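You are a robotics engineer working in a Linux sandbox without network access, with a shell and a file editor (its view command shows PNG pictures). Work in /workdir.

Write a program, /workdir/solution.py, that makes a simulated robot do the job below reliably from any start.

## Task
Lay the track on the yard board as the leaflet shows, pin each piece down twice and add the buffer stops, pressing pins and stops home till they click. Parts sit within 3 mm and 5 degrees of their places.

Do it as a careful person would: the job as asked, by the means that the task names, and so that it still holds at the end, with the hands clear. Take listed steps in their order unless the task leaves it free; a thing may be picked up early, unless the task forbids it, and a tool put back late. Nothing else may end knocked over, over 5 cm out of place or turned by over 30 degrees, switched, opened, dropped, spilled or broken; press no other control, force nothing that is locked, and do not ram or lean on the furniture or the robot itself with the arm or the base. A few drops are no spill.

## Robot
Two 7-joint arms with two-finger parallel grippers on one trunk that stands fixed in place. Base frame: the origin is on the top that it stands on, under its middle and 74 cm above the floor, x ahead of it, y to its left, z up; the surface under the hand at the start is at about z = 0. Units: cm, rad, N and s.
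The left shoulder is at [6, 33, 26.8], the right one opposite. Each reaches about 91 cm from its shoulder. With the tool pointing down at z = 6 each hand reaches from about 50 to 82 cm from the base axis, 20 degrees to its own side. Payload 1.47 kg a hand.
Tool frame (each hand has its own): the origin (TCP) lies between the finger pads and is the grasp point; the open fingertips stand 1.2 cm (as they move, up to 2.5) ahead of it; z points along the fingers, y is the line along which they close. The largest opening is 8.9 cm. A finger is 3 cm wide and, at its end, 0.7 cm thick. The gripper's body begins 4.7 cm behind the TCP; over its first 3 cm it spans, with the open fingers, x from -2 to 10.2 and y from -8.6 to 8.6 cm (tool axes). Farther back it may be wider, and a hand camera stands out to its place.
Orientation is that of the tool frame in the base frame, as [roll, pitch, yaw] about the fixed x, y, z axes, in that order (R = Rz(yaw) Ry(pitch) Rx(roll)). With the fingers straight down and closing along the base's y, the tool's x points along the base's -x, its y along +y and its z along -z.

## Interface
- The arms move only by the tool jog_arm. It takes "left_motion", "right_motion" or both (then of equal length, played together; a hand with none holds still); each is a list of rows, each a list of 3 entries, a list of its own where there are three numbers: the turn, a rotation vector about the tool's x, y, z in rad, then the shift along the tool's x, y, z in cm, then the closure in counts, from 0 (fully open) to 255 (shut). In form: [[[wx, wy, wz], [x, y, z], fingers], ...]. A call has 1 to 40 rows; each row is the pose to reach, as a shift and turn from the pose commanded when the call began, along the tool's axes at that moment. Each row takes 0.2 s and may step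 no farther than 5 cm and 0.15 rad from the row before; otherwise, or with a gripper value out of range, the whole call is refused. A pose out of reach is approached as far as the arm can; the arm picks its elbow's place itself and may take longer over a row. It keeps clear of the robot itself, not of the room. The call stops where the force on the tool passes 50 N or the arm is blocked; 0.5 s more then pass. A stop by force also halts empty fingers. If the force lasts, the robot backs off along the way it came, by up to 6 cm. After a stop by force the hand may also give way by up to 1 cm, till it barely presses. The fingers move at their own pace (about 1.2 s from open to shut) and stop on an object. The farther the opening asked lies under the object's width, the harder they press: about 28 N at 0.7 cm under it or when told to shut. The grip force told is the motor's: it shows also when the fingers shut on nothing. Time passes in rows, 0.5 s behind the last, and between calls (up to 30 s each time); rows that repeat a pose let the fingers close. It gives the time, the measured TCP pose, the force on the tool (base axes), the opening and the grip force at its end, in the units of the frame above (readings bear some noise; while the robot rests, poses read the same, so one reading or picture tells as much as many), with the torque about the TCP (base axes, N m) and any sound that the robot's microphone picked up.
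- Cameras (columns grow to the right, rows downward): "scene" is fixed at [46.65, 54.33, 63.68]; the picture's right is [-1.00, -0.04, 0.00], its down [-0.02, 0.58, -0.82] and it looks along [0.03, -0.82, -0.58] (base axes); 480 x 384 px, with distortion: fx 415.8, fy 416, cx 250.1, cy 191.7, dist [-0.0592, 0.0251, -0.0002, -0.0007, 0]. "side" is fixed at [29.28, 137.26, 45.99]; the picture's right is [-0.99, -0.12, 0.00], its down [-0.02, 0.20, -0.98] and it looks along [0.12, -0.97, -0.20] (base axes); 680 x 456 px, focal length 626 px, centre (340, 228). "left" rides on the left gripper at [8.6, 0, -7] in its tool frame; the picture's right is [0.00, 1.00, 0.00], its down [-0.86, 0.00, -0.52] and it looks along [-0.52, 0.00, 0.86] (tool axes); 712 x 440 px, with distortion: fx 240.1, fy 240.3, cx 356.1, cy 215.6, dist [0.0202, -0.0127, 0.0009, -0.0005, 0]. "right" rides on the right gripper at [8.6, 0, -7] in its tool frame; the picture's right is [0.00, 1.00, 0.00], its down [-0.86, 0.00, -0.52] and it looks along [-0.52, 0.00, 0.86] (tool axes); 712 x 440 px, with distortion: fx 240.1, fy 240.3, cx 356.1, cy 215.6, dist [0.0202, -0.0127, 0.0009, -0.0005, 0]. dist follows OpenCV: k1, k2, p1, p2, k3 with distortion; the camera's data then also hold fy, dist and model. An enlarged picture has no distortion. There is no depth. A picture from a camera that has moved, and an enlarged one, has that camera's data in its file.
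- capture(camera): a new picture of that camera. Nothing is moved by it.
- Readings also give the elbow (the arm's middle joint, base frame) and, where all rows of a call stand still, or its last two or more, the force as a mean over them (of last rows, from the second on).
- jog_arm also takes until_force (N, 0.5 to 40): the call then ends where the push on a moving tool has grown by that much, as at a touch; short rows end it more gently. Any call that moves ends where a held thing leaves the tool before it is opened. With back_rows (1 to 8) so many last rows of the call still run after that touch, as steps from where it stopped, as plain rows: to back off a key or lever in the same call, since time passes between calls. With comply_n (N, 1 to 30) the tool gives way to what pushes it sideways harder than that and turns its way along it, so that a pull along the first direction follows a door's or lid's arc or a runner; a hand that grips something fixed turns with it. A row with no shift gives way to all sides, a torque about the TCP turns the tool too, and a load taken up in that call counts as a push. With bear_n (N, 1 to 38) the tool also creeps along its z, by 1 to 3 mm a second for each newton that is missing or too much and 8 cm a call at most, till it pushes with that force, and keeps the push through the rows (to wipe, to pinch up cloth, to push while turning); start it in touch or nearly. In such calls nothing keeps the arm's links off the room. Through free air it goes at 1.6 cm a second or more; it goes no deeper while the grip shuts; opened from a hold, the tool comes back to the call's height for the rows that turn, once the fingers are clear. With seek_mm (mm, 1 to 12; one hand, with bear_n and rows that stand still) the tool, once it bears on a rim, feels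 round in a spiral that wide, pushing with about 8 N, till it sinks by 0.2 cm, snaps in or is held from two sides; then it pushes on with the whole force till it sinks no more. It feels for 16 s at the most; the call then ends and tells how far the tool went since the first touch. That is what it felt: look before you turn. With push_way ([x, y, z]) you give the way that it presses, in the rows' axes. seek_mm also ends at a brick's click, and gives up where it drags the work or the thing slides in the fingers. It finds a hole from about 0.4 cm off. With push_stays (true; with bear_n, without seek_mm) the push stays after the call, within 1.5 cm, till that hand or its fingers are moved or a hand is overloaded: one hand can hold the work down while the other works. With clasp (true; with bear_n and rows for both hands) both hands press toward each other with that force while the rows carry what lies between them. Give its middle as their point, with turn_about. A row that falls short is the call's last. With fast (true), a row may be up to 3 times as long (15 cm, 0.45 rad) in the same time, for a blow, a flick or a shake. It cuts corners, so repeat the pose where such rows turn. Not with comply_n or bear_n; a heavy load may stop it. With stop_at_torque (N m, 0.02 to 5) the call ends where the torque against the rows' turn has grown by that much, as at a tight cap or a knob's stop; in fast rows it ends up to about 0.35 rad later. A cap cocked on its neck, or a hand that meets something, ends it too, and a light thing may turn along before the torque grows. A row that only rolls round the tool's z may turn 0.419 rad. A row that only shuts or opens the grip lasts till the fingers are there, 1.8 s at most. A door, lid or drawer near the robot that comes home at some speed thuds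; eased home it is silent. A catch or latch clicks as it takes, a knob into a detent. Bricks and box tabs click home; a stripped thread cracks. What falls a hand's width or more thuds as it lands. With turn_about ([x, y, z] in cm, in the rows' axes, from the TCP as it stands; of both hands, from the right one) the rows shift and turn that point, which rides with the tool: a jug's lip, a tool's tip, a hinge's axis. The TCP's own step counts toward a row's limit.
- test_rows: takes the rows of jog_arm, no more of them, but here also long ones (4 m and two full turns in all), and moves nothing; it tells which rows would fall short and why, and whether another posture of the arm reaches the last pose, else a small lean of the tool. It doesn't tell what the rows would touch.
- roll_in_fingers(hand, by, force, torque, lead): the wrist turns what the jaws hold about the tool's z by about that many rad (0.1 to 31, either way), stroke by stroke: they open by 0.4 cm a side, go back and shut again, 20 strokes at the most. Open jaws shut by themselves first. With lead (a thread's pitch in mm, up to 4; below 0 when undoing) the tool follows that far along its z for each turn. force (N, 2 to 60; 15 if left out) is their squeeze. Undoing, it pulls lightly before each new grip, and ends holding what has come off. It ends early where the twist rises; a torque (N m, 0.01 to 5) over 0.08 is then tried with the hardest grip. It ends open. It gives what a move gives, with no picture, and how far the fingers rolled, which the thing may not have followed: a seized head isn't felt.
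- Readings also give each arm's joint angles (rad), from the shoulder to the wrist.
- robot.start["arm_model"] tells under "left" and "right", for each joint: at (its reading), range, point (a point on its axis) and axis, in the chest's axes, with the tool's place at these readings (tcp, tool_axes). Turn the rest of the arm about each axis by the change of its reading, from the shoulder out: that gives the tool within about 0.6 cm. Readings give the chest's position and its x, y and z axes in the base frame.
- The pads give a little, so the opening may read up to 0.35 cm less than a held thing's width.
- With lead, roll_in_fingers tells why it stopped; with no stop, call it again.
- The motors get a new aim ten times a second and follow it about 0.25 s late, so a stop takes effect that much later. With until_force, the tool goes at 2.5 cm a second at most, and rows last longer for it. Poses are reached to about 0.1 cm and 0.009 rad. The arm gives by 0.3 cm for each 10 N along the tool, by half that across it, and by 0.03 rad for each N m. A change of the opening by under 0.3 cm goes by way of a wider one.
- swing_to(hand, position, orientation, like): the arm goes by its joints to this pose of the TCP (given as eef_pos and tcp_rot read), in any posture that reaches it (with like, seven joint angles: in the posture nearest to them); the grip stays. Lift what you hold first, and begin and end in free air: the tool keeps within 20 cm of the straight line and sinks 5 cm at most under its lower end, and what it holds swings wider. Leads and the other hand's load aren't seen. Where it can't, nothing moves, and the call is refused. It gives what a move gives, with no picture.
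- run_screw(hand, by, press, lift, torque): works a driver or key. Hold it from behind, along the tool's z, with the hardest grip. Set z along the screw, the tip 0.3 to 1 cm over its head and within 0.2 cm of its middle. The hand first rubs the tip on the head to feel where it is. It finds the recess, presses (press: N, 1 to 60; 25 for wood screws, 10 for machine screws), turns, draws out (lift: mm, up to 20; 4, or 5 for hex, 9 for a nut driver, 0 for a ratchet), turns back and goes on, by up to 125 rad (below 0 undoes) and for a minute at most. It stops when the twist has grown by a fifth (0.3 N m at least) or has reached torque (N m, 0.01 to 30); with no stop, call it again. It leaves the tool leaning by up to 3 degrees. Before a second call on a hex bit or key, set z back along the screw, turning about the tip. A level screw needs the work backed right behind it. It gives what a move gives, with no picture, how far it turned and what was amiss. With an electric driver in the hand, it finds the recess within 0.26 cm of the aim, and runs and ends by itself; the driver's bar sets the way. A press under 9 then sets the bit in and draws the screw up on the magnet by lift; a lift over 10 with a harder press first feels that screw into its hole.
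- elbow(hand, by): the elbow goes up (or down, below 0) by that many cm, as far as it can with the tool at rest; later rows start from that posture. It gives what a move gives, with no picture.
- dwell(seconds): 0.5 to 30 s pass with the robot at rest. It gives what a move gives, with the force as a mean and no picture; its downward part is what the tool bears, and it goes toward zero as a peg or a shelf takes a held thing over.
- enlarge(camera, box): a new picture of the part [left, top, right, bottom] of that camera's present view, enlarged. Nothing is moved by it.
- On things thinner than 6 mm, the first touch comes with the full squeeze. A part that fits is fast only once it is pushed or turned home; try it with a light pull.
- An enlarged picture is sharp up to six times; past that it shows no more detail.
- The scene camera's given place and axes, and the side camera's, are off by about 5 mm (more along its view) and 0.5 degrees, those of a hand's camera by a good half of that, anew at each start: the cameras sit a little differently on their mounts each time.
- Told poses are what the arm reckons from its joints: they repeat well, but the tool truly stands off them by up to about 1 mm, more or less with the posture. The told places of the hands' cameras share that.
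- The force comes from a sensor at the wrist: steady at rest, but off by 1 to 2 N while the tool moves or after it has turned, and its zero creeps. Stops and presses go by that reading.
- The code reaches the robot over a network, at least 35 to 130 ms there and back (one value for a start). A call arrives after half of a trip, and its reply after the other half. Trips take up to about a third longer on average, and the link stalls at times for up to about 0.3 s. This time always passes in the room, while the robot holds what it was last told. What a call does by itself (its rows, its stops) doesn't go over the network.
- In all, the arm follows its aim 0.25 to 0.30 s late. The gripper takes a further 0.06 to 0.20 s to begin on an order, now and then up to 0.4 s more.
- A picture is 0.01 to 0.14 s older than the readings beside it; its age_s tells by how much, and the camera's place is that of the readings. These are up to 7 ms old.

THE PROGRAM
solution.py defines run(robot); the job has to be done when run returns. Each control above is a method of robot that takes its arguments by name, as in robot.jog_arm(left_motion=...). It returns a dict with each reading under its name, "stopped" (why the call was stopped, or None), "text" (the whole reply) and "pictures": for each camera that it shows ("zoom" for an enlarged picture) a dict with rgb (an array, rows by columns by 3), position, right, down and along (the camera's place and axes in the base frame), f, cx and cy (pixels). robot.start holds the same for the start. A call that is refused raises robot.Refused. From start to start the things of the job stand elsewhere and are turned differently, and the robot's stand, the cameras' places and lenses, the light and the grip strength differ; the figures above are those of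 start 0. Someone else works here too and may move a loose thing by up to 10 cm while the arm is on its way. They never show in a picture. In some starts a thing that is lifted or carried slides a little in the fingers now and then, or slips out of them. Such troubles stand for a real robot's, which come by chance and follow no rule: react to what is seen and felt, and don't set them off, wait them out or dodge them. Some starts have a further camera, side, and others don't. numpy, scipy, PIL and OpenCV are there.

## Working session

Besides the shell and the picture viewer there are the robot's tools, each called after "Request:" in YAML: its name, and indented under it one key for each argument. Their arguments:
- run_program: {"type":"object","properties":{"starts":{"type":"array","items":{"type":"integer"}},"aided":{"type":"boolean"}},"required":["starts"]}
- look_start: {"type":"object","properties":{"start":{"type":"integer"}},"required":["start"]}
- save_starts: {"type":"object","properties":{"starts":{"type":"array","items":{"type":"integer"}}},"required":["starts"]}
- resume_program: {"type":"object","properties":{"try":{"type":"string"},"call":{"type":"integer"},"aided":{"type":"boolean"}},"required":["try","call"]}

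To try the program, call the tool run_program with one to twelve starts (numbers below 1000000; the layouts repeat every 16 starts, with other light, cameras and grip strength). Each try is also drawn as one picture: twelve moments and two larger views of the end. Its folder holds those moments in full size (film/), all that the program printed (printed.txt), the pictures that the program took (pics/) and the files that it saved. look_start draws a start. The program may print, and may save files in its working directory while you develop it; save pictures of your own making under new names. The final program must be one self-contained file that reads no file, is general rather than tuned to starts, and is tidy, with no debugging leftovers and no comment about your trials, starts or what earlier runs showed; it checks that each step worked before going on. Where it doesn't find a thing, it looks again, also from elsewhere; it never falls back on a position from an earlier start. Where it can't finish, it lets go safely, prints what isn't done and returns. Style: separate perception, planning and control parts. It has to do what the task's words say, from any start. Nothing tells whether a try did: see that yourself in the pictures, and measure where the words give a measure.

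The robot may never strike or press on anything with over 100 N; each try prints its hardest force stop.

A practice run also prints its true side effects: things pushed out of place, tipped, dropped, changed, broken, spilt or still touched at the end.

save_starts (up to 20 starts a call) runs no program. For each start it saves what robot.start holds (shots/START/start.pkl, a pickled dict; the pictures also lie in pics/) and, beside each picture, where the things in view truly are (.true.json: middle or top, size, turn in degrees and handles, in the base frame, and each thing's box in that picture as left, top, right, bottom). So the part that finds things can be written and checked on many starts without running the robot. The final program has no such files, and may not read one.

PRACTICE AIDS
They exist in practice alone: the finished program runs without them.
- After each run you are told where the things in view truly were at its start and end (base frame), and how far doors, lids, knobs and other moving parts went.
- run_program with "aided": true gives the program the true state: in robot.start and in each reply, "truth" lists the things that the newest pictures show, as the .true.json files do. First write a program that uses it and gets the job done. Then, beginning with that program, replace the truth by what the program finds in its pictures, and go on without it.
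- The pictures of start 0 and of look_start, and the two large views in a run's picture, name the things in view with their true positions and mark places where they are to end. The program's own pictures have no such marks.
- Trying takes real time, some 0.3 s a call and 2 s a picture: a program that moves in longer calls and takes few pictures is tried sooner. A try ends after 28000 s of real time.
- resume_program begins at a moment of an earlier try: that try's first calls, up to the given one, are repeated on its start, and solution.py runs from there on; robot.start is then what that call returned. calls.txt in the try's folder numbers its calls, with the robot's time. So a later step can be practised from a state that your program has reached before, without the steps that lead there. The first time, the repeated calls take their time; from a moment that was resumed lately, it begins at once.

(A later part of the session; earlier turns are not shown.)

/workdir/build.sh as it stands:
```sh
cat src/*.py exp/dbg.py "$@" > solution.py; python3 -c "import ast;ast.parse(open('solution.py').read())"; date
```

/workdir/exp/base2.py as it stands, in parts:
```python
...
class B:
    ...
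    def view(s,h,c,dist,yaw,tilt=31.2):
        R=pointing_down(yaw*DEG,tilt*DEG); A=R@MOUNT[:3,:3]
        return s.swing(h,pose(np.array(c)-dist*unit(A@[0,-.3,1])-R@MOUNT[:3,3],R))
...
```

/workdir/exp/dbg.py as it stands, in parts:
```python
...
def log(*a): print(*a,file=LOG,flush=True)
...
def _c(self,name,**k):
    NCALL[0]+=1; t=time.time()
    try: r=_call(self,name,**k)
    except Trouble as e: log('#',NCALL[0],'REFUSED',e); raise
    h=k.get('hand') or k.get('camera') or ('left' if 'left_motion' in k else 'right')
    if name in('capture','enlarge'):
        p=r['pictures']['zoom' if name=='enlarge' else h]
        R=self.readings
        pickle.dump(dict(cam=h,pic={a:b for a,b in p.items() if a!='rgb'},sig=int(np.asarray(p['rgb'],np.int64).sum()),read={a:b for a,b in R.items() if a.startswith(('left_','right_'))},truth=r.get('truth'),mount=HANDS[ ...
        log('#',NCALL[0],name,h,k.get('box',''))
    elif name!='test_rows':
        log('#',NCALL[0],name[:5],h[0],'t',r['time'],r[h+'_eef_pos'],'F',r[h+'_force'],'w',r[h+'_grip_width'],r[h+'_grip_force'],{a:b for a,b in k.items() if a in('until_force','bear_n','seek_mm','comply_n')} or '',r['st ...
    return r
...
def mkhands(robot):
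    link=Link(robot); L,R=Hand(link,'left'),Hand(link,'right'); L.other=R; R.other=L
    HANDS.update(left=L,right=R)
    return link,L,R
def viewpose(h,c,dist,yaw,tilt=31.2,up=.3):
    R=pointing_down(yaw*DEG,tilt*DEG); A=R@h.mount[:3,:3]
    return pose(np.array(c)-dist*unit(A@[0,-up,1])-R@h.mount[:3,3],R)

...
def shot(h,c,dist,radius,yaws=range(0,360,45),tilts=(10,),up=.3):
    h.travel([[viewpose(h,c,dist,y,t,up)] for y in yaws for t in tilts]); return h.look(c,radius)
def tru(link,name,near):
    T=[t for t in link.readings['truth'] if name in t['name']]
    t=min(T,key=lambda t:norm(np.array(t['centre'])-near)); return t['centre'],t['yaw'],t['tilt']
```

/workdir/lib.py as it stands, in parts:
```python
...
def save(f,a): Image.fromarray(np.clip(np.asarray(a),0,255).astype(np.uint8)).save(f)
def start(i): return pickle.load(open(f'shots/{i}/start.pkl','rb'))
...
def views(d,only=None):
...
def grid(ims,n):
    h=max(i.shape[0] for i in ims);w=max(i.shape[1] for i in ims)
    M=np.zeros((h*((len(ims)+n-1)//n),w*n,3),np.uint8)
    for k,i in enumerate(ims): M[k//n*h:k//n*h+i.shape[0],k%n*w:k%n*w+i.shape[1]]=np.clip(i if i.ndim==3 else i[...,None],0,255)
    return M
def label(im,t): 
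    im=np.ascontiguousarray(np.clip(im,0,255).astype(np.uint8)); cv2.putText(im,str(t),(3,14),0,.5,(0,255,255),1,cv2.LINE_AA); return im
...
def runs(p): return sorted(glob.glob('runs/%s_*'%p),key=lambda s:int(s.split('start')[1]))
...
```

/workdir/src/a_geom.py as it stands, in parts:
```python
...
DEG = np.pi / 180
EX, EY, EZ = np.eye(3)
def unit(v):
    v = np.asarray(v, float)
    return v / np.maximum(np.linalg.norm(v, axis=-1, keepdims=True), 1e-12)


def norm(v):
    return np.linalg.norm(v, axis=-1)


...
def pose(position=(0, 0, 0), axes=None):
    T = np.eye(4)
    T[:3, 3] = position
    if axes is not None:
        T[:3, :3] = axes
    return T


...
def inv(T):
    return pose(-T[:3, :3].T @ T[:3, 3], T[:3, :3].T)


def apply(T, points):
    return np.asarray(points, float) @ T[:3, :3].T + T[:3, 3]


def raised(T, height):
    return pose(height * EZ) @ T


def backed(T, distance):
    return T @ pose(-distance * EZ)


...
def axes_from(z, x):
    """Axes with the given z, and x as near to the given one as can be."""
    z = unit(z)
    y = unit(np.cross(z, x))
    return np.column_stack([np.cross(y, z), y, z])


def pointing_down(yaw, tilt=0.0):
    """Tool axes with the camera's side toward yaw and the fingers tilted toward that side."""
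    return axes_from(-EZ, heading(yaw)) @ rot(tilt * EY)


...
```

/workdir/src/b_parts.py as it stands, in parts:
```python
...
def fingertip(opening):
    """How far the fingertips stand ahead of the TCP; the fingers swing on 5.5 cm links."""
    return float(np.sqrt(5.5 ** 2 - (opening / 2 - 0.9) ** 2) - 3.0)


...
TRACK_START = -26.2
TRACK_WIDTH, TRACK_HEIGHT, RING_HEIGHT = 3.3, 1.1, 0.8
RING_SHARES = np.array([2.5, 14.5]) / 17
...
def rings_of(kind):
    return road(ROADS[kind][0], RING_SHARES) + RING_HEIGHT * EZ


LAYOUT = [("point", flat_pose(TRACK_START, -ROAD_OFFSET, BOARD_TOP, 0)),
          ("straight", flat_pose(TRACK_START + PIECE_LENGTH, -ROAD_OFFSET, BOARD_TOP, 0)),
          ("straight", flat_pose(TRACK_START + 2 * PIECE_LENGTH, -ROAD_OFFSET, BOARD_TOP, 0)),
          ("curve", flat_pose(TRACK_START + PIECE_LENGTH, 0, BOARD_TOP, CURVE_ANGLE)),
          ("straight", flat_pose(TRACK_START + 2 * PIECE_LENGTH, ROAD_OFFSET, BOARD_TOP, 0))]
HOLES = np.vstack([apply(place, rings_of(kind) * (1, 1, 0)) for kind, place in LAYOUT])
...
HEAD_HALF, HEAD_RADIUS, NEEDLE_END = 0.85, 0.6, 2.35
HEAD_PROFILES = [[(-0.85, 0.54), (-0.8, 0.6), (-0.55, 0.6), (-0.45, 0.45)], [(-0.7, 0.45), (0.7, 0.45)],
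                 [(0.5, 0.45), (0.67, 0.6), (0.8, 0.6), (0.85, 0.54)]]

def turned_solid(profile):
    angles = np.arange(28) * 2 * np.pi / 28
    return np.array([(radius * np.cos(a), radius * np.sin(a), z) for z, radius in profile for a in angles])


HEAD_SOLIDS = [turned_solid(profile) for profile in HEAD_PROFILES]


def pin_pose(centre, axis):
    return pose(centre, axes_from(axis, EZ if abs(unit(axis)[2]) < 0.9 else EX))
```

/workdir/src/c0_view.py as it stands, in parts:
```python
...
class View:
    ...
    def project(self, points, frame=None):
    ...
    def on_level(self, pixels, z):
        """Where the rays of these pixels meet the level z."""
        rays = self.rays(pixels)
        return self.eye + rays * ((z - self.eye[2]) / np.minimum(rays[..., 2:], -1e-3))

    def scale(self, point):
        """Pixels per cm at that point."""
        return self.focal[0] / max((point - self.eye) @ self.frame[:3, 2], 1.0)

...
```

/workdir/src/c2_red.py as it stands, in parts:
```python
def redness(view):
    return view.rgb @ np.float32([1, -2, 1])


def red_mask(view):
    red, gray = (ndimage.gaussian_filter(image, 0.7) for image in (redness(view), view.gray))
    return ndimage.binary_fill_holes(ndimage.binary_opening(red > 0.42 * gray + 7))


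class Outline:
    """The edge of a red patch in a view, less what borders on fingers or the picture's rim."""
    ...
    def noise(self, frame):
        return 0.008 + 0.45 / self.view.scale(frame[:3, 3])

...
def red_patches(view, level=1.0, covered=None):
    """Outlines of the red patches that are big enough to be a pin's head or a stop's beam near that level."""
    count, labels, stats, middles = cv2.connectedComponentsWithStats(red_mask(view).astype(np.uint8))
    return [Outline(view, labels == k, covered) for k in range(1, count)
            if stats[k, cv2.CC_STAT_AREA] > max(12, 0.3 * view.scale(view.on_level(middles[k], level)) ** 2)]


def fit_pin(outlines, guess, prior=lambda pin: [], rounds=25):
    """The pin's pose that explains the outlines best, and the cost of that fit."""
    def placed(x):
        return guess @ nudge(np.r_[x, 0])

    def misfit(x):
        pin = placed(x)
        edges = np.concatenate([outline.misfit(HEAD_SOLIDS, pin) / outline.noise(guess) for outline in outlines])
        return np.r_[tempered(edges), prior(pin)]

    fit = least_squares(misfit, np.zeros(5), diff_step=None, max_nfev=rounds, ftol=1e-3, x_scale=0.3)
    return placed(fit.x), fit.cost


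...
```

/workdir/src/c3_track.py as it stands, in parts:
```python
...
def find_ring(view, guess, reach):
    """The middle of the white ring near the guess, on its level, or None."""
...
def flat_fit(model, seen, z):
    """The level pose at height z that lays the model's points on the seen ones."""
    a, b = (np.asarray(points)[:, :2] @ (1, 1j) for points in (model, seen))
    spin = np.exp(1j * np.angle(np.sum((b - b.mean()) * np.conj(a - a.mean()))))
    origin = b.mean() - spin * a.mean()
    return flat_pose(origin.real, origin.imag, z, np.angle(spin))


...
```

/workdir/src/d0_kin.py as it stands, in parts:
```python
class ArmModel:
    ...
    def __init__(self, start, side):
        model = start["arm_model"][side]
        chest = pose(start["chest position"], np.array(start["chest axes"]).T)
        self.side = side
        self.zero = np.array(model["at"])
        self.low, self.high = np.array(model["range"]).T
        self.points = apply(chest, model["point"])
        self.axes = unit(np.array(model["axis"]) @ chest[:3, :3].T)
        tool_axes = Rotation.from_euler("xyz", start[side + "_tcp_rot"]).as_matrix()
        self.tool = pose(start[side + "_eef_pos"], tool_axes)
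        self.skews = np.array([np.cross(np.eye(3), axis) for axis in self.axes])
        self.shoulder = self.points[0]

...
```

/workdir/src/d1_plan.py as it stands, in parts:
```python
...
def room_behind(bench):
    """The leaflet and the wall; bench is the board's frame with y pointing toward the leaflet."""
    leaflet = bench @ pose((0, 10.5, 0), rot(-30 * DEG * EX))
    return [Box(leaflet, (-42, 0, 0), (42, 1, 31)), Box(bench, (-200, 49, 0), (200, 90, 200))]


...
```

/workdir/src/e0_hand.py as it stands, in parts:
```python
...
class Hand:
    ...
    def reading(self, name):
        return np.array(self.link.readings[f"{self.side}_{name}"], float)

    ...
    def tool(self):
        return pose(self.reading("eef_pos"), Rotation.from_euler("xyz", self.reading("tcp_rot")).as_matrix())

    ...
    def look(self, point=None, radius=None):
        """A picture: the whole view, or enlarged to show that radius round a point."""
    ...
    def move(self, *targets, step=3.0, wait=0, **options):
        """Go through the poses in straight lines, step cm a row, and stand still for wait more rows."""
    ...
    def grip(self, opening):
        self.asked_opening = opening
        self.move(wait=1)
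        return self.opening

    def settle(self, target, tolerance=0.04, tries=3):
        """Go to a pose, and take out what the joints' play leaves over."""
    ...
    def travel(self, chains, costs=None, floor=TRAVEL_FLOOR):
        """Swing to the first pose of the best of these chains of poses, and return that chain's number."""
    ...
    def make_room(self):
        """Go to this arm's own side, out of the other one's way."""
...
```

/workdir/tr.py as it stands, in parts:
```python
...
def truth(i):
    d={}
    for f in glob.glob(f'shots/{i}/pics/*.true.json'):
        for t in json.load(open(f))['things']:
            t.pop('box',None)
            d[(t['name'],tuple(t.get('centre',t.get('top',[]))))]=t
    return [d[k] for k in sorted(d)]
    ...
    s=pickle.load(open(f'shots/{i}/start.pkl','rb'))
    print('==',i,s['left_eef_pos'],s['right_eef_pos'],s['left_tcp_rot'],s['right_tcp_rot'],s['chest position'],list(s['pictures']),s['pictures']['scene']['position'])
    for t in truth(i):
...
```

```bash
cd /workdir && python3 - <<'E'
s=open('src/b_parts.py').read()
s=s.replace("3.3, 1.1, 0.8","3.3, 1.1, 0.9")
a=s.index("HEAD_PROFILES ="); b=s.index("def turned_solid")
s=s[:a]+'''HEAD_PROFILES = [[(-0.85, 0.54), (-0.81, 0.595), (-0.62, 0.595), (-0.51, 0.43)], [(-0.7, 0.43), (0.7, 0.43)],
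                 [(0.49, 0.43), (0.67, 0.595), (0.82, 0.595), (0.85, 0.54)]]


'''+s[b:]
open('src/b_parts.py','w').write(s)
E
cat >> lib.py <<'E'
def drawpin(v,P,o=None,r=2.4,size=260):
    c=v.project(apply(P,[0,0,.6])); s=size/(2*r*v.scale(P[:3,3])); A=np.array([[s,0,size/2-s*c[0]],[0,s,size/2-s*c[1]]])
    im=np.ascontiguousarray(np.clip(cv2.warpAffine(v.rgb,A,(size,size),flags=cv2.INTER_CUBIC)*1.3,0,255).astype(np.uint8)); f=lambda p:np.round((p*s+A[:,2])*16).astype(np.int32)
    m=np.zeros((size,size),np.uint8)
    for so in HEAD_SOLIDS: cv2.fillConvexPoly(m,cv2.convexHull(f(v.project(apply(P,so)))),1,shift=4)
    for k in cv2.findContours(m,cv2.RETR_EXTERNAL,cv2.CHAIN_APPROX_NONE)[0]:
        for p in k[::3,0]: im[p[1],p[0]]=(0,255,0)
    cv2.circle(im,tuple(int(x) for x in f(v.project(apply(P,[0,0,NEEDLE_END])))),40,(0,255,0),1,cv2.LINE_AA,4)
    if o is not None:
        for p in f(o.pixels[::2])//16:
            if 0<=p[0]<size and 0<=p[1]<size: im[p[1],p[0]]=(0,200,255)
    return im
E
cat > exp/pf.py <<'E'
from lib import *
import lib,tr
ims=[];E=[]
for d in runs('008'):
    T=[t for t in tr.truth(int(d.split('start')[1])) if t['name']=='push pin']
    for v in list(views(d).values())[8:]:
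        if not(v.focal[0]>1050 and v.opening>8): continue
        t=min(T,key=lambda t:norm(v.project(np.array(t['centre']))-[356,220])); c=np.array(t['centre'])
        O=red_patches(v)
        if not O or t['tilt']!=90: continue
        o=min(O,key=lambda o:norm(o.middle-[356,220])); p=v.on_level(o.middle,c[2]); a=unit(c-p)
        P,cost=fit_pin([o],pin_pose(p,a)); e=apply(P,[0,0,.75])-c
        E.append(np.r_[e,P[2,2]/DEG,cost/len(o.pixels)])
        ims.append(label(drawpin(v,P,o,1.9),'%.2f z%.2f p%.0f'%(cost/len(o.pixels),e[2],P[2,2]/DEG)))
print(np.percentile(E,[5,25,50,75,95],axis=0))
save('v/a.png',grid(ims[::3][:30],6))
E
python3 - < exp/pf.py
```

```text
[[ -0.129  -0.07   -0.577 -10.359   0.105]
 [ -0.034  -0.015  -0.277  -3.975   0.296]
 [  0.001   0.033  -0.114  -0.934   0.493]
 [  0.055   0.092   0.006   3.247   0.638]
 [  0.177   0.213   0.14    9.999   0.896]]
```

View /workdir/v/a.png

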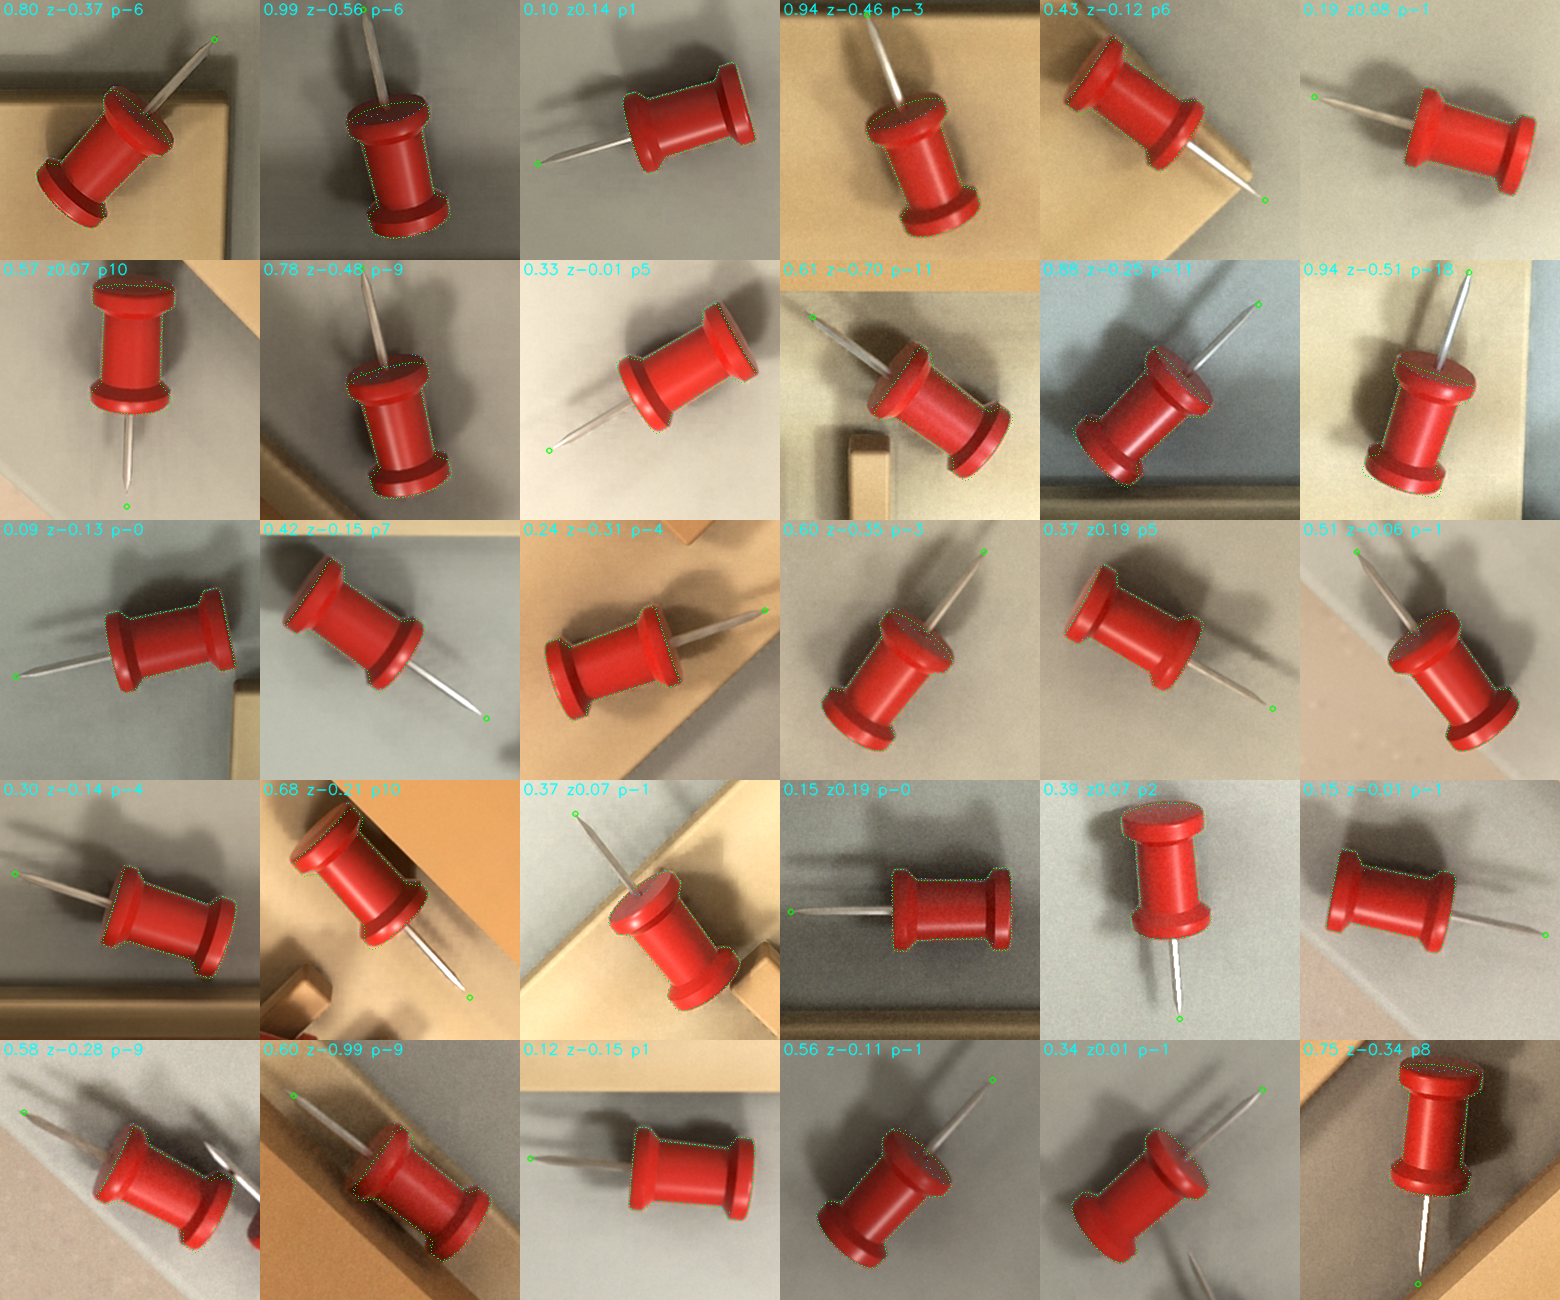

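```bash
cd /workdir && python3 - <<'E'
from lib import *
ims=[]
for d,k in (('runs/008_start0',11),('runs/008_start2',12)):
    v=list(views(d).values())[k]
    o=min(red_patches(v),key=lambda o:norm(o.middle-[356,220])); x,y=o.middle.astype(int); s=np.s_[y-70:y+70,x-70:x+70]
    for im in (v.rgb[s]*1.3,redness(v)[s]*2+60,o.mask[s]*255.,(v.rgb[...,0]/(v.rgb[...,1]+5))[s]*60): ims.append(cv2.resize(im,None,fx=2.5,fy=2.5))
save('v/a.png',grid(ims,4))
E
```

```text
(no output)
```

View /workdir/v/a.png

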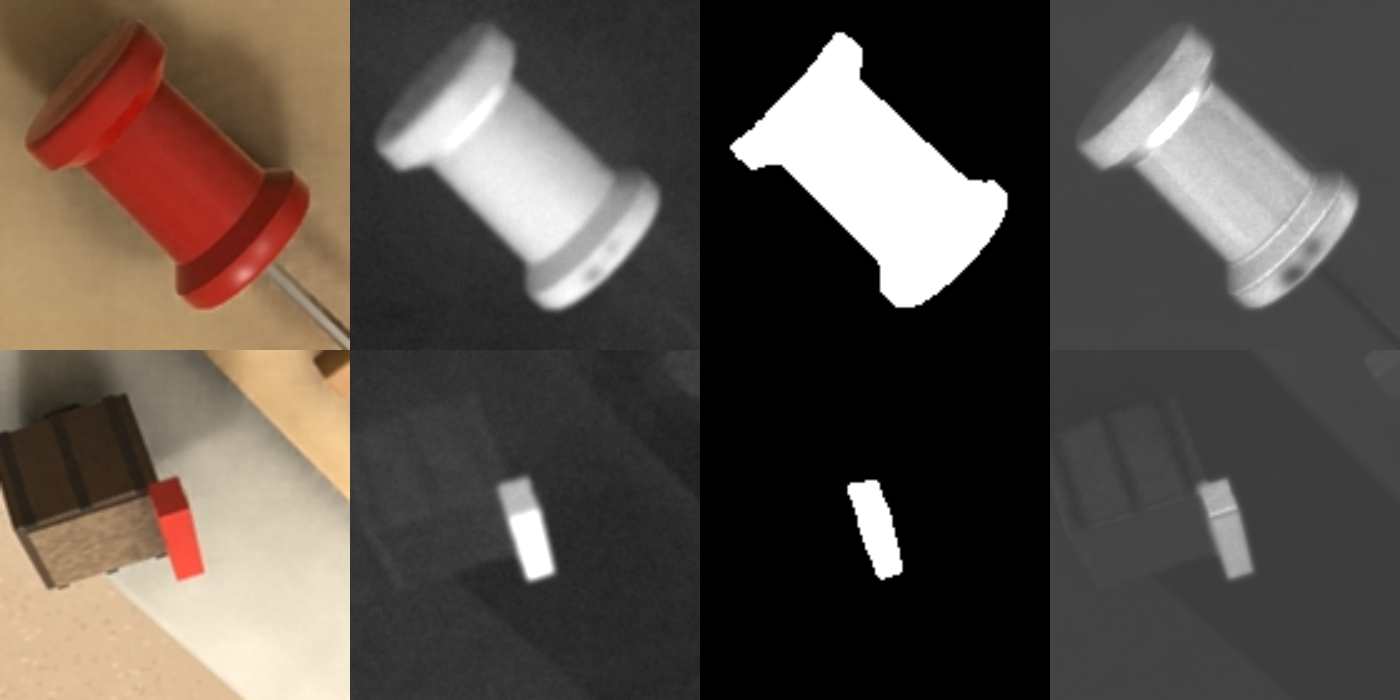

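```bash
cd /workdir && python3 - <<'E'
s=open('src/c2_red.py').read()
s=s.replace('''        edges = np.concatenate([outline.misfit(HEAD_SOLIDS, pin) / outline.noise(guess) for outline in outlines])
''','''        edges = np.concatenate([head_misfit(outline, pin) / outline.noise(guess) for outline in outlines])
''')
s=s.replace('''def fit_pin(''','''def head_misfit(outline, pin):
    """The end face that shows may mirror the room and lose its red, so its whole rim counts as an edge."""
    misfit = outline.misfit(HEAD_SOLIDS, pin)
    facing = apply(inv(pin), outline.view.eye)[2]
    if abs(facing) < HEAD_HALF + 0.3:
        return misfit
    off_rim = outline.misfit([HEAD_FACE * (1, 1, np.sign(facing))], pin)
    return np.where((misfit < 0) & (np.abs(off_rim) < -0.5 * misfit), off_rim, misfit)


def fit_pin(''')
open('src/c2_red.py','w').write(s)
s=open('src/b_parts.py').read()
s=s.replace("for profile in HEAD_PROFILES]\n","for profile in HEAD_PROFILES]\nHEAD_FACE = turned_solid([(HEAD_HALF, 0.54)])\n")
open('src/b_parts.py','w').write(s)
E
python3 - < exp/pf.py
grep -e MOUNT -e BOARD runs/009_start12/log.txt | sed 's/MOUNT left/ML=/; s/MOUNT right/MR=/; s/BOARD/B12=/' > exp/s12.py
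cat >> exp/s12.py <<'E'
def setup(robot):
    link,L,R=mkhands(robot); B=np.array(B12); L.mount=np.array(ML); R.mount=np.array(MR)
    for h in (L,R):
        h.planner.room+=room_behind(B); h.mount[:3,:3]=Rotation.from_matrix(h.mount[:3,:3]).as_matrix()
        if h.reading('grip_force')>5: h.asked_opening=0
    B[:3,:3]=Rotation.from_matrix(B[:3,:3]).as_matrix()
    return link,L,R,B
def outl(v,c): return min(red_patches(v,c[2]) if c[2]<5 else red_all(v),key=lambda o:norm(o.middle-v.project(c)))
def red_all(v):
    n,l,st,m=cv2.connectedComponentsWithStats(red_mask(v).astype(np.uint8)); return [Outline(v,l==k) for k in range(1,n) if st[k,4]>300]
def getpin(h,c):
    O=[]
    k=h.travel([[viewpose(h,c,20,y,5,.2),viewpose(h,c,20,y,35,.2)] for y in range(0,360,45)])
    O.append(outl(h.look(c,3.5),c)); h.move(viewpose(h,c,20,45*k,35,.2)); O.append(outl(h.look(c,3.5),c))
    p=O[0].view.on_level(O[0].middle,c[2]); P,cost=fit_pin(O,pin_pose(p,unit(c-p))); log('pin',apply(P,[0,0,.75]),P[:3,2],cost/sum(len(o.pixels) for o in O)); return P
E
cat > exp/e6.py <<'E'
def run(robot):
    link,L,R,B=setup(robot)
    goal=B@LAYOUT[0][1]; G=apply(goal,rings_of('point'))
    v=shot(R,G.mean(0),21,10,[-45,-25,135,115],(20,)); P=flat_fit(rings_of('point'),[find_ring(v,g,.8) for g in G],2.1)
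    g=pose([4,0.15,.6+fingertip(3.6)],pointing_down(np.pi))
    R.travel([[raised(P@g,8),P@g]]); R.move(P@g); R.grip(0); R.move(raised(P@g,1.5))
    for it in range(2):
        held=apply(R.tool@inv(g),rings_of('point')); q=[find_ring(R.look(p,2),p,.8) for p in held]; log('held',(q-held)@B[:3,:3])
        q[1]=q[0]+unit(q[1]-q[0])*norm(held[1]-held[0])
        g=inv(flat_fit(rings_of('point'),q,(R.tool@inv(g))[2,3]))@R.tool
        R.settle(raised(goal@g,1.3 if it==0 else .6),.07)
    R.move(raised(goal@g,-.2),step=.1,until_force=4); log('placed',(R.tool-goal@g)[:3,3])
    R.grip(5); R.move(raised(goal@g,8))
    for p in G:
        v=shot(R,p,18,2.5,tilts=(20,)); q=find_ring(v,p,.8); log('laid',None if q is None else (q-p)@B[:3,:3],tru(link,'point',p))
    pin=getpin(L,np.array([24.7,6.1,.6]))
    a=unit(pin[:3,2]*[1,1,0])
    g=pose(pin[:3,3]*[1,1,0]+a*(.85+.2+1.6)+[0,0,.12+fingertip(0)],axes_from(-EZ,a))
    L.grip(2); L.travel([[raised(g,7),g]]); L.move(g); L.look(pin[:3,3],3); L.grip(0); pinL=inv(L.tool)@pin; L.move(raised(g,8)); L.look()
    log(tru(link,'pin',L.tool[:3,3]))
    TL=pose([42,2,26],axes_from([0,-1,-1],[0,1,-1]))
    L.travel([[TL]]); pin=L.tool@pinL
    def take(pin): return pose(pin[:3,3]+pin[:3,2]*(.6-fingertip(1.2)),axes_from(pin[:3,2],L.tool[:3,2]))
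    R.grip(3); R.travel([[backed(take(pin),8),take(pin)]])
    O=[outl(R.look(pin[:3,3],3),pin[:3,3])]; R.look()
    R.move(backed(take(pin),2.5)); O.append(outl(R.look(pin[:3,3],2.5),pin[:3,3]))
    p2,cost=fit_pin(O,pin); log('fit',(p2-pin)[:3,3]@R.tool[:3,:3],(p2-pin)[:3,2]@R.tool[:3,:3],cost/sum(len(o.pixels) for o in O),apply(p2,[0,0,.75]),tru(link,'pin',L.tool[:3,3]))
    R.move(take(pin),step=.5); R.look(pin[:3,3],2.5); R.grip(0); R.look(pin[:3,3],2.5); log('FL',L.force); L.grip(2); L.move(backed(L.aim,1.2))
    R.look(apply(pin,[0,0,1]),2);L.look(apply(pin,[0,0,1]),2); log(tru(link,'pin',L.tool[:3,3]))
    R.move(backed(R.aim,6)); log('PINR',(inv(R.tool)@backed(p2,6)).round(4).tolist())
E
sh build.sh exp/s12.py exp/e6.py
```

```text
[[-0.129 -0.094 -0.321 -6.836  0.081]
 [-0.038 -0.031 -0.112 -1.832  0.125]
 [-0.     0.014 -0.02  -0.933  0.23 ]
 [ 0.04   0.049  0.06   0.943  0.418]
 [ 0.089  0.135  0.172  6.687  0.578]]
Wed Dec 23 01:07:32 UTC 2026Traceback (most recent call last):
  File "<string>", line 1, in <module>
    import ast;ast.parse(open('solution.py').read())
               ~~~~~~~~~^^^^^^^^^^^^^^^^^^^^^^^^^^^^
    return compile(source, filename, mode, flags,
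                   _feature_version=feature_version, optimize=optimize)
  File "<unknown>", line 942
    B12= [[-0.70803, -0.70618, 0.0, 47.38309], [0.70618, -0.70803, 0.0, -41.67627], [0.0, 0.0, 1.0, 0.0], [0.0, 0.0, 0.0, 1.0]] [0.04 0.04 0.  ]
                                                                                                                                 ^^^^^^^^^
SyntaxError: invalid syntax. Perhaps you forgot a comma?
```

Request:
resume_program:
  try: "009_start12"
  call: 52
  aided: true

```text
start 12: the program crashed; ended at 70 s after 0 calls; force stops 0; side effects: none; picture: runs/010_start12/film.png
truly, at the start (base frame, cm): yard board middle [47.4, -41.7, 1.6], turned 135.0 degrees; ballasted track point middle [51.8, -20.9, 1.8], turned 135.0 degrees; ballasted straight track middle [85.4, -48.5, 1.8], turned 131.0 degrees; ballasted straight track middle [72.7, -33.8, 1.8], turned 131.0 degrees; ballasted curved track middle [67.4, -38.4, 1.8], turned 131.0 degrees; ballasted straight track middle [80.2, -53.1, 1.8], turned 131.0 degrees; push pin middle [47.6, -2.1, 0.6], turned 67.0 degrees; push pin middle [45.7, 0.1, 0.6], turned -64.0 degrees; push pin middle [49.5, -28.1, 1.2], turned 53.0 degrees; push pin middle [30.2, -4.3, 2.5], turned 18.0 degrees; push pin middle [21.1, -4.6, 0.6], turned -48.0 degrees; push pin middle [24.7, 6.1, 0.6], turned -10.0 degrees; push pin middle [48.3, -24.7, 1.2], turned -31.0 degrees; push pin middle [36.6, -13.9, 2.5], turned -117.0 degrees; push pin middle [39.1, -0.5, 1.5], turned 135.0 degrees; push pin middle [39.9, -3.4, 1.2], turned -11.0 degrees
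truly, at the end (base frame, cm): yard board middle [47.4, -41.7, 1.6], turned 135.0 degrees; ballasted track point middle [61.1, -52.5, 2.7], turned 133.0 degrees; ballasted straight track middle [85.4, -48.5, 1.8], turned 131.0 degrees; ballasted straight track middle [72.7, -33.8, 1.8], turned 131.0 degrees; ballasted curved track middle [67.4, -38.4, 1.8], turned 131.0 degrees; ballasted straight track middle [80.2, -53.1, 1.8], turned 131.0 degrees; push pin middle [47.6, -2.1, 0.6], turned 67.0 degrees; push pin middle [45.7, 0.1, 0.6], turned -64.0 degrees; push pin middle [49.5, -28.1, 1.2], turned 53.0 degrees; push pin middle [30.2, -4.3, 2.5], turned 18.0 degrees; push pin middle [21.1, -4.6, 0.6], turned -48.0 degrees; push pin middle [24.7, 6.1, 0.6], turned -10.0 degrees; push pin middle [48.3, -24.7, 1.2], turned -31.0 degrees; push pin middle [36.6, -13.9, 2.5], turned -117.0 degrees; push pin middle [39.1, -0.5, 1.5], turned 135.0 degrees; push pin middle [39.9, -3.4, 1.2], turned -11.0 degrees
Traceback (most recent call last):
  File "solution.py", line 942
    B12= [[-0.70803, -0.70618, 0.0, 47.38309], [0.70618, -0.70803, 0.0, -41.67627], [0.0, 0.0, 1.0, 0.0], [0.0, 0.0, 0.0, 1.0]] [0.04 0.04 0.  ]
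                                                                                                                                 ^^^^^^^^^
SyntaxError: invalid syntax. Perhaps you forgot a comma?
```

```bash
cd /workdir && sed -i 's/ \[0.04 0.04 0.  \]//' exp/s12.py && python3 - <<'E'
from lib import *
s=start(12)
keep={k:s[k] for k in ('arm_model','chest position','chest axes','left_tcp_rot','right_tcp_rot','left_eef_pos','right_eef_pos')}
pics={h:{k:v for k,v in s['pictures'][h].items() if k!='rgb'} for h in ('left','right')}
t=open('exp/s12.py').read()
t=t.replace("def setup(robot):\n","S0=%r\nP0=%r\n"%(keep,pics)+"""def setup(robot):
    global ArmModel
    AM=ArmModel; ArmModel=lambda s,side:AM(S0,side)
    robot.start['pictures']={h:dict(P0[h],rgb=np.zeros((440,712,3))) for h in P0}
""")
open('exp/s12.py','w').write(t)
E
sh build.sh exp/s12.py exp/e6.py
```

```text
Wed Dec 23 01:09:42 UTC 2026
```

Request:
resume_program:
  try: "009_start12"
  call: 52
  aided: true

```text
start 12: the program crashed; ended at 70 s after 0 calls; force stops 0; side effects: none; picture: runs/011_start12/film.png
truly, at the start (base frame, cm): yard board middle [47.4, -41.7, 1.6], turned 135.0 degrees; ballasted track point middle [51.8, -20.9, 1.8], turned 135.0 degrees; ballasted straight track middle [85.4, -48.5, 1.8], turned 131.0 degrees; ballasted straight track middle [72.7, -33.8, 1.8], turned 131.0 degrees; ballasted curved track middle [67.4, -38.4, 1.8], turned 131.0 degrees; ballasted straight track middle [80.2, -53.1, 1.8], turned 131.0 degrees; push pin middle [47.6, -2.1, 0.6], turned 67.0 degrees; push pin middle [45.7, 0.1, 0.6], turned -64.0 degrees; push pin middle [49.5, -28.1, 1.2], turned 53.0 degrees; push pin middle [30.2, -4.3, 2.5], turned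 18.0 degrees; push pin middle [21.1, -4.6, 0.6], turned -48.0 degrees; push pin middle [24.7, 6.1, 0.6], turned -10.0 degrees; push pin middle [48.3, -24.7, 1.2], turned -31.0 degrees; push pin middle [36.6, -13.9, 2.5], turned -117.0 degrees; push pin middle [39.1, -0.5, 1.5], turned 135.0 degrees; push pin middle [39.9, -3.4, 1.2], turned -11.0 degrees
truly, at the end (base frame, cm): yard board middle [47.4, -41.7, 1.6], turned 135.0 degrees; ballasted track point middle [61.1, -52.5, 2.7], turned 133.0 degrees; ballasted straight track middle [85.4, -48.5, 1.8], turned 131.0 degrees; ballasted straight track middle [72.7, -33.8, 1.8], turned 131.0 degrees; ballasted curved track middle [67.4, -38.4, 1.8], turned 131.0 degrees; ballasted straight track middle [80.2, -53.1, 1.8], turned 131.0 degrees; push pin middle [47.6, -2.1, 0.6], turned 67.0 degrees; push pin middle [45.7, 0.1, 0.6], turned -64.0 degrees; push pin middle [49.5, -28.1, 1.2], turned 53.0 degrees; push pin middle [30.2, -4.3, 2.5], turned 18.0 degrees; push pin middle [21.1, -4.6, 0.6], turned -48.0 degrees; push pin middle [24.7, 6.1, 0.6], turned -10.0 degrees; push pin middle [48.3, -24.7, 1.2], turned -31.0 degrees; push pin middle [36.6, -13.9, 2.5], turned -117.0 degrees; push pin middle [39.1, -0.5, 1.5], turned 135.0 degrees; push pin middle [39.9, -3.4, 1.2], turned -11.0 degrees
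Traceback (most recent call last):
  File "solution.py", line 944, in <module>
    P0={'left': {'position': array([30.15, -5.81, 39.74]), 'right': array([-0.001,  1.   ,  0.   ]), 'down': array([0.855, 0.001, 0.518]), 'along': array([ 0.518,  0.001, -0.855]), 'f': 240.1, 'cx': 356.1, 'cy': 215.6, 'fy': 240.3, 'dist': array([ 0.02 , -0.013,  0.001, -0.001,  0.   ]), 'model': 'radial', 'age_s': 0.035}, 'right': {'position': array([ 33.82, -51.24,  35.82]), 'right': array([-0.001,  1.   ,  0.001]), 'down': array([0.856, 0.001, 0.518]), 'along': array([ 0.518,  0.001, -0.856]), 'f': 240.1, 'cx': 356.1, 'cy': 215.6, 'fy': 240.3, 'dist': array([ 0.02 , -0.013,  0.001, -0.001,  0.   ]), 'model': 'radial', 'age_s': 0.019}}
                             ^^^^^
NameError: name 'array' is not defined. Did you forget to import 'array'?
```

```bash
cd /workdir && sed -i 's/array(\[/np.array([/g; s/np\.np\./np./g' exp/s12.py && cat > chk.py <<'E'
import dis,builtins,types,os,sys
src=open('/workdir/solution.py').read(); os.makedirs('/tmp/chk',exist_ok=True); os.chdir('/tmp/chk')
code=compile(src,'solution.py','exec'); g={}; exec(code,g)
used=set(); attrs=set()
def walk(c):
    for i in dis.get_instructions(c):
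        if i.opname in('LOAD_GLOBAL','LOAD_NAME'): used.add(i.argval)
        if i.opname=='LOAD_ATTR': attrs.add(i.argval)
        if i.opname=='LOAD_GLOBAL' and i.argval not in g and not hasattr(builtins,i.argval): print('UNDEFINED',i.argval,c.co_name,i.positions.lineno)
    for k in c.co_consts:
        if isinstance(k,types.CodeType): walk(k)
walk(code)
if os.environ.get('UNUSED'):
    print('unused',[k for k in g if k not in used and not k.startswith('__')],[k+'.'+m for k,c in g.items() if isinstance(c,type) and c.__module__=='builtins' for m in vars(c) if m not in attrs and not m.startswith('__')])
E
echo 'cat src/*.py exp/dbg.py "$@" > solution.py; python3 - < chk.py; date' > build.sh; sh build.sh exp/s12.py exp/e6.py
```

```text
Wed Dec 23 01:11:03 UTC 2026
```

Request:
resume_program:
  try: "009_start12"
  call: 52
  aided: true

```text
start 12: the program ran to its end; ended at 118 s after 47 calls; force stops 0; side effects: yard pin6 is still touched; picture: runs/012_start12/film.png
truly, at the start (base frame, cm): yard board middle [47.4, -41.7, 1.6], turned 135.0 degrees; ballasted track point middle [51.8, -20.9, 1.8], turned 135.0 degrees; ballasted straight track middle [85.4, -48.5, 1.8], turned 131.0 degrees; ballasted straight track middle [72.7, -33.8, 1.8], turned 131.0 degrees; ballasted curved track middle [67.4, -38.4, 1.8], turned 131.0 degrees; ballasted straight track middle [80.2, -53.1, 1.8], turned 131.0 degrees; push pin middle [47.6, -2.1, 0.6], turned 67.0 degrees; push pin middle [45.7, 0.1, 0.6], turned -64.0 degrees; push pin middle [49.5, -28.1, 1.2], turned 53.0 degrees; push pin middle [30.2, -4.3, 2.5], turned 18.0 degrees; push pin middle [21.1, -4.6, 0.6], turned -48.0 degrees; push pin middle [24.7, 6.1, 0.6],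 turned -10.0 degrees; push pin middle [48.3, -24.7, 1.2], turned -31.0 degrees; push pin middle [36.6, -13.9, 2.5], turned -117.0 degrees; push pin middle [39.1, -0.5, 1.5], turned 135.0 degrees; push pin middle [39.9, -3.4, 1.2], turned -11.0 degrees
truly, at the end (base frame, cm): yard board middle [47.4, -41.7, 1.6], turned 135.0 degrees; ballasted track point middle [60.9, -52.7, 2.6], turned 135.0 degrees; ballasted straight track middle [85.4, -48.5, 1.8], turned 131.0 degrees; ballasted straight track middle [72.7, -33.8, 1.8], turned 131.0 degrees; ballasted curved track middle [67.4, -38.4, 1.8], turned 131.0 degrees; ballasted straight track middle [80.2, -53.1, 1.8], turned 131.0 degrees; push pin middle [47.6, -2.1, 0.6], turned 67.0 degrees; push pin middle [45.7, 0.1, 0.6], turned -64.0 degrees; push pin middle [49.5, -28.1, 1.2], turned 53.0 degrees; push pin middle [30.2, -4.3, 2.5], turned 18.0 degrees; push pin middle [21.1, -4.6, 0.6], turned -48.0 degrees; push pin middle [42.1, -4.9, 30.3], turned 18.0 degrees; push pin middle [48.3, -24.7, 1.2], turned -31.0 degrees; push pin middle [36.6, -13.9, 2.5], turned -117.0 degrees; push pin middle [39.1, -0.5, 1.5], turned 135.0 degrees; push pin middle [39.9, -3.4, 1.2], turned -11.0 degrees
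```

```bash
cd /workdir && cat > sh.py <<'E'
import sys,os
from lib import *
a=os.environ['A'].split(); d=runs(a[0])[0] if '_' not in a[0] else 'runs/'+a[0].replace('_','_start'); lo,hi=int(a[1]),int(a[2]); f=float(a[3]) if len(a)>3 else .55
V=views(d,range(lo,hi+1))
save('v/a.png',grid([label(cv2.resize(v.rgb*1.2,None,fx=f*712/v.width,fy=f*712/v.width,interpolation=cv2.INTER_AREA),'%d%s'%(v.n,v.cam[0])) for v in V.values()],min(len(V),int(1600/(712*f)))))
E
echo 'A="$*" python3 - < /workdir/sh.py' > show; chmod +x show
cut -c1-200 runs/012_start12/log.txt | grep -v -e enlarge -e 'swing' -e capture; ./show 012 22 99
```

```text
# 4 jog_a r t 74.2 [65.35, -54.99, 5.14] F [-0.3, -0.3, 0.0] w 5.0 0.0   
# 5 jog_a r t 76.0 [65.49, -54.84, 5.51] F [2.3, 1.0, 4.4] w 2.96 27.7   
# 6 jog_a r t 76.8 [65.22, -54.96, 6.55] F [0.2, -0.3, -0.8] w 2.96 27.4   
held [[-0.17  0.36  0.  ]
 [ 0.06  0.22  0.  ]]
# 9 jog_a r t 77.8 [65.44, -54.74, 6.39] F [-0.2, -0.1, -0.5] w 2.96 27.6   
held [[-0.01 -0.01  0.  ]
 [ 0.18 -0.    0.  ]]
# 12 jog_a r t 78.8 [65.44, -54.71, 5.77] F [-0.2, -0.2, -0.4] w 2.96 28.1   
# 13 jog_a r t 80.5 [65.48, -54.75, 5.5] F [0.1, 0.2, 0.4] w 2.96 27.6 {'until_force': 4} stopped in row 6 (right hand): the force on the tool changed by as much as was asked; the commanded pose now l
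placed [ 0.05 -0.03  0.39]
# 14 jog_a r t 81.9 [65.48, -54.75, 5.5] F [0.0, 0.1, 0.0] w 5.03 0.1   
# 15 jog_a r t 83.1 [65.38, -54.71, 13.01] F [0.3, -0.3, 0.0] w 5.03 0.0   
laid [0.2 0.  0. ] ([60.9, -52.7, 2.6], 135.0, 0)
laid [ 0.17 -0.11  0.  ] ([60.9, -52.7, 2.6], 135.0, 0)
# 22 jog_a l t 90.6 [30.6, 11.84, 8.68] F [0.1, -0.1, -0.1] w 8.87 0.0   
pin [24.68  6.14  0.64] [ 0.18  0.98 -0.01] 0.28004104062318963
# 24 jog_a l t 92.8 [30.6, 11.85, 8.68] F [0.0, 0.0, 0.0] w 2.01 0.1   
# 27 jog_a l t 100.9 [25.03, 7.98, 2.55] F [0.2, -0.2, 1.0] w 2.01 0.3   
# 29 jog_a l t 102.3 [24.97, 8.05, 2.53] F [0.1, 0.0, 0.3] w 0.14 23.9   
# 30 jog_a l t 103.5 [24.91, 8.09, 10.52] F [0.0, 0.1, 0.0] w 0.14 23.7   
([24.6, 6.2, 8.6], -10.0, 90)
# 33 jog_a r t 107.0 [52.88, -42.5, 11.78] F [-0.5, -0.1, -1.2] w 3.03 0.0   
# 37 jog_a r t 110.7 [42.08, -4.28, 29.68] F [1.0, -3.5, 1.5] w 3.03 0.0   
fit [0.06 0.06 0.07] [ 0. -0. -0.] 0.3483011948905792 [42.01 -0.66 25.94] ([42.0, -0.7, 26.0], 17.0, 45)
# 39 jog_a r t 112.4 [42.1, -2.5, 27.86] F [0.9, -3.2, 1.5] w 3.03 0.0   
# 41 jog_a r t 114.1 [42.06, -2.49, 27.87] F [-1.0, -3.1, 1.8] w 1.16 27.7   
FL [ 1.8 -0.1 -0.1]
# 43 jog_a l t 115.6 [41.99, 1.99, 25.99] F [-0.1, 0.0, 0.2] w 2.01 0.1   
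# 44 jog_a l t 116.4 [41.96, 2.84, 26.81] F [0.1, 0.0, 0.1] w 2.01 0.1   
([42.1, -0.7, 26.0], 18.0, 45)
# 47 jog_a r t 117.7 [42.11, -6.74, 32.18] F [1.1, -3.1, 1.5] w 1.16 28.1   
PINR [[-1.0, -0.0014, 0.0065, 0.018], [0.0013, -1.0, -0.0032, 0.1114], [0.0065, -0.0032, 1.0, 1.9598], [0.0, 0.0, 0.0, 1.0]]
```

View /workdir/v/a.png

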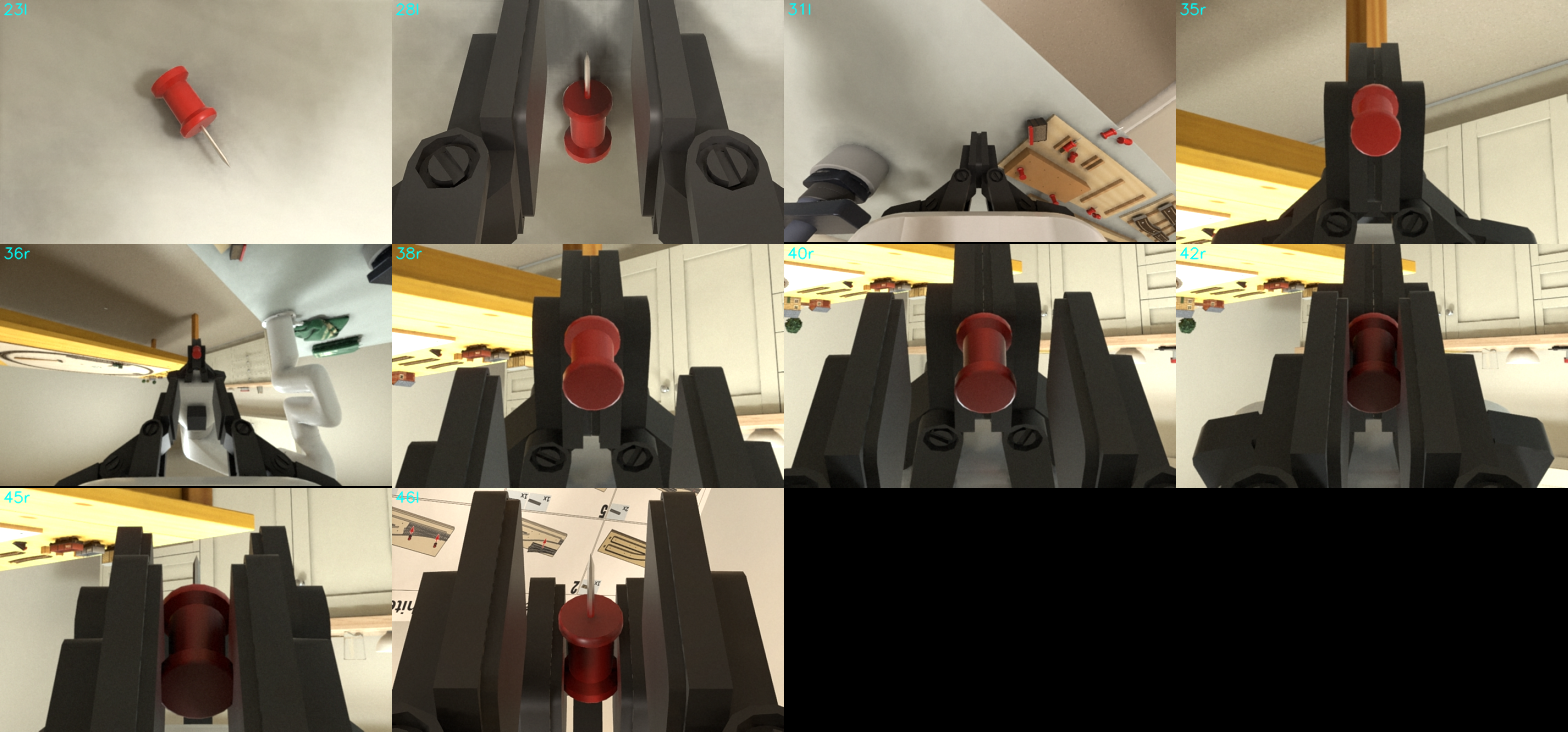

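```bash
cd /workdir && tail -1 runs/012_start12/calls.txt; cat > exp/e7.py <<'E'
def run(robot):
    link,L,R,B=setup(robot)
    L.move(backed(L.aim,8)); L.make_room()
    goal=B@LAYOUT[0][1]; G=apply(goal,rings_of('point'))
    A=pointing_down(-45*DEG); tip=np.array([0.03,0,1.96+2.35])
    def at(p): return pose(p-A@tip,A)
    def trace(name,p,depth,lim=12):
        R.move(at(p+EZ)); R.settle(at(p+.25*EZ),.05); R.move(wait=2); f0=R.force; out=[]
        base=R.aim; e=(apply(R.tool,tip)-p)@B[:3,:3]
        for z in np.arange(.15,depth+.26,.15):
            r=R.move(raised(base,-z),wait=1); f=R.force-f0
            out.append('%.2f:%.1f(%.0f,%.0f)'%(p[2]-apply(R.tool,tip)[2],f[2],*(f@B[:3,:3])[:2])+(' SOUND' if 'click' in r['text'] else ''))
            if f[2]>lim: break
        log('T',name,e,' '.join(out)); R.look(apply(R.tool,[0,0,3]),2.2)
    def out(p): R.move(raised(R.aim,.5),wait=1); R.move(raised(R.aim,2),step=.5); R.move(at(p+2*EZ)); log('T',tru(link,'point',p),tru(link,'pin',p),R.opening)
    H=apply(B,HOLES)
    R.travel([[at(H[2]+5*EZ),at(G[0])]]); R.move(at(H[2]+1*EZ)); R.look(apply(R.tool,[0,0,3.5]),2.2)
    for du in (1.0,.3,.15):
        p=H[2]+du*B[:3,0]; trace('board %g'%du,p,.6,5); out(p)
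    R.move(at(G[0]+2*EZ)); v=R.look(G[0],2); q=find_ring(v,G[0],.8); log('T ring',(q-G[0])@B[:3,:3])
    for dv in (.35,.2):
        p=q+dv*B[:3,1]; trace('ring %g'%dv,p,.8,5); out(p)
    trace('ring 0',q,2.2,25); log('T',tru(link,'point',q),tru(link,'pin',q)); R.grip(2.5); R.move(raised(R.aim,4)); R.look(q,3); log('T',tru(link,'pin',q))
E
sh build.sh exp/s12.py exp/e7.py
```

```text
99 117.7 s jog_arm
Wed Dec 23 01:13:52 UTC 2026
```

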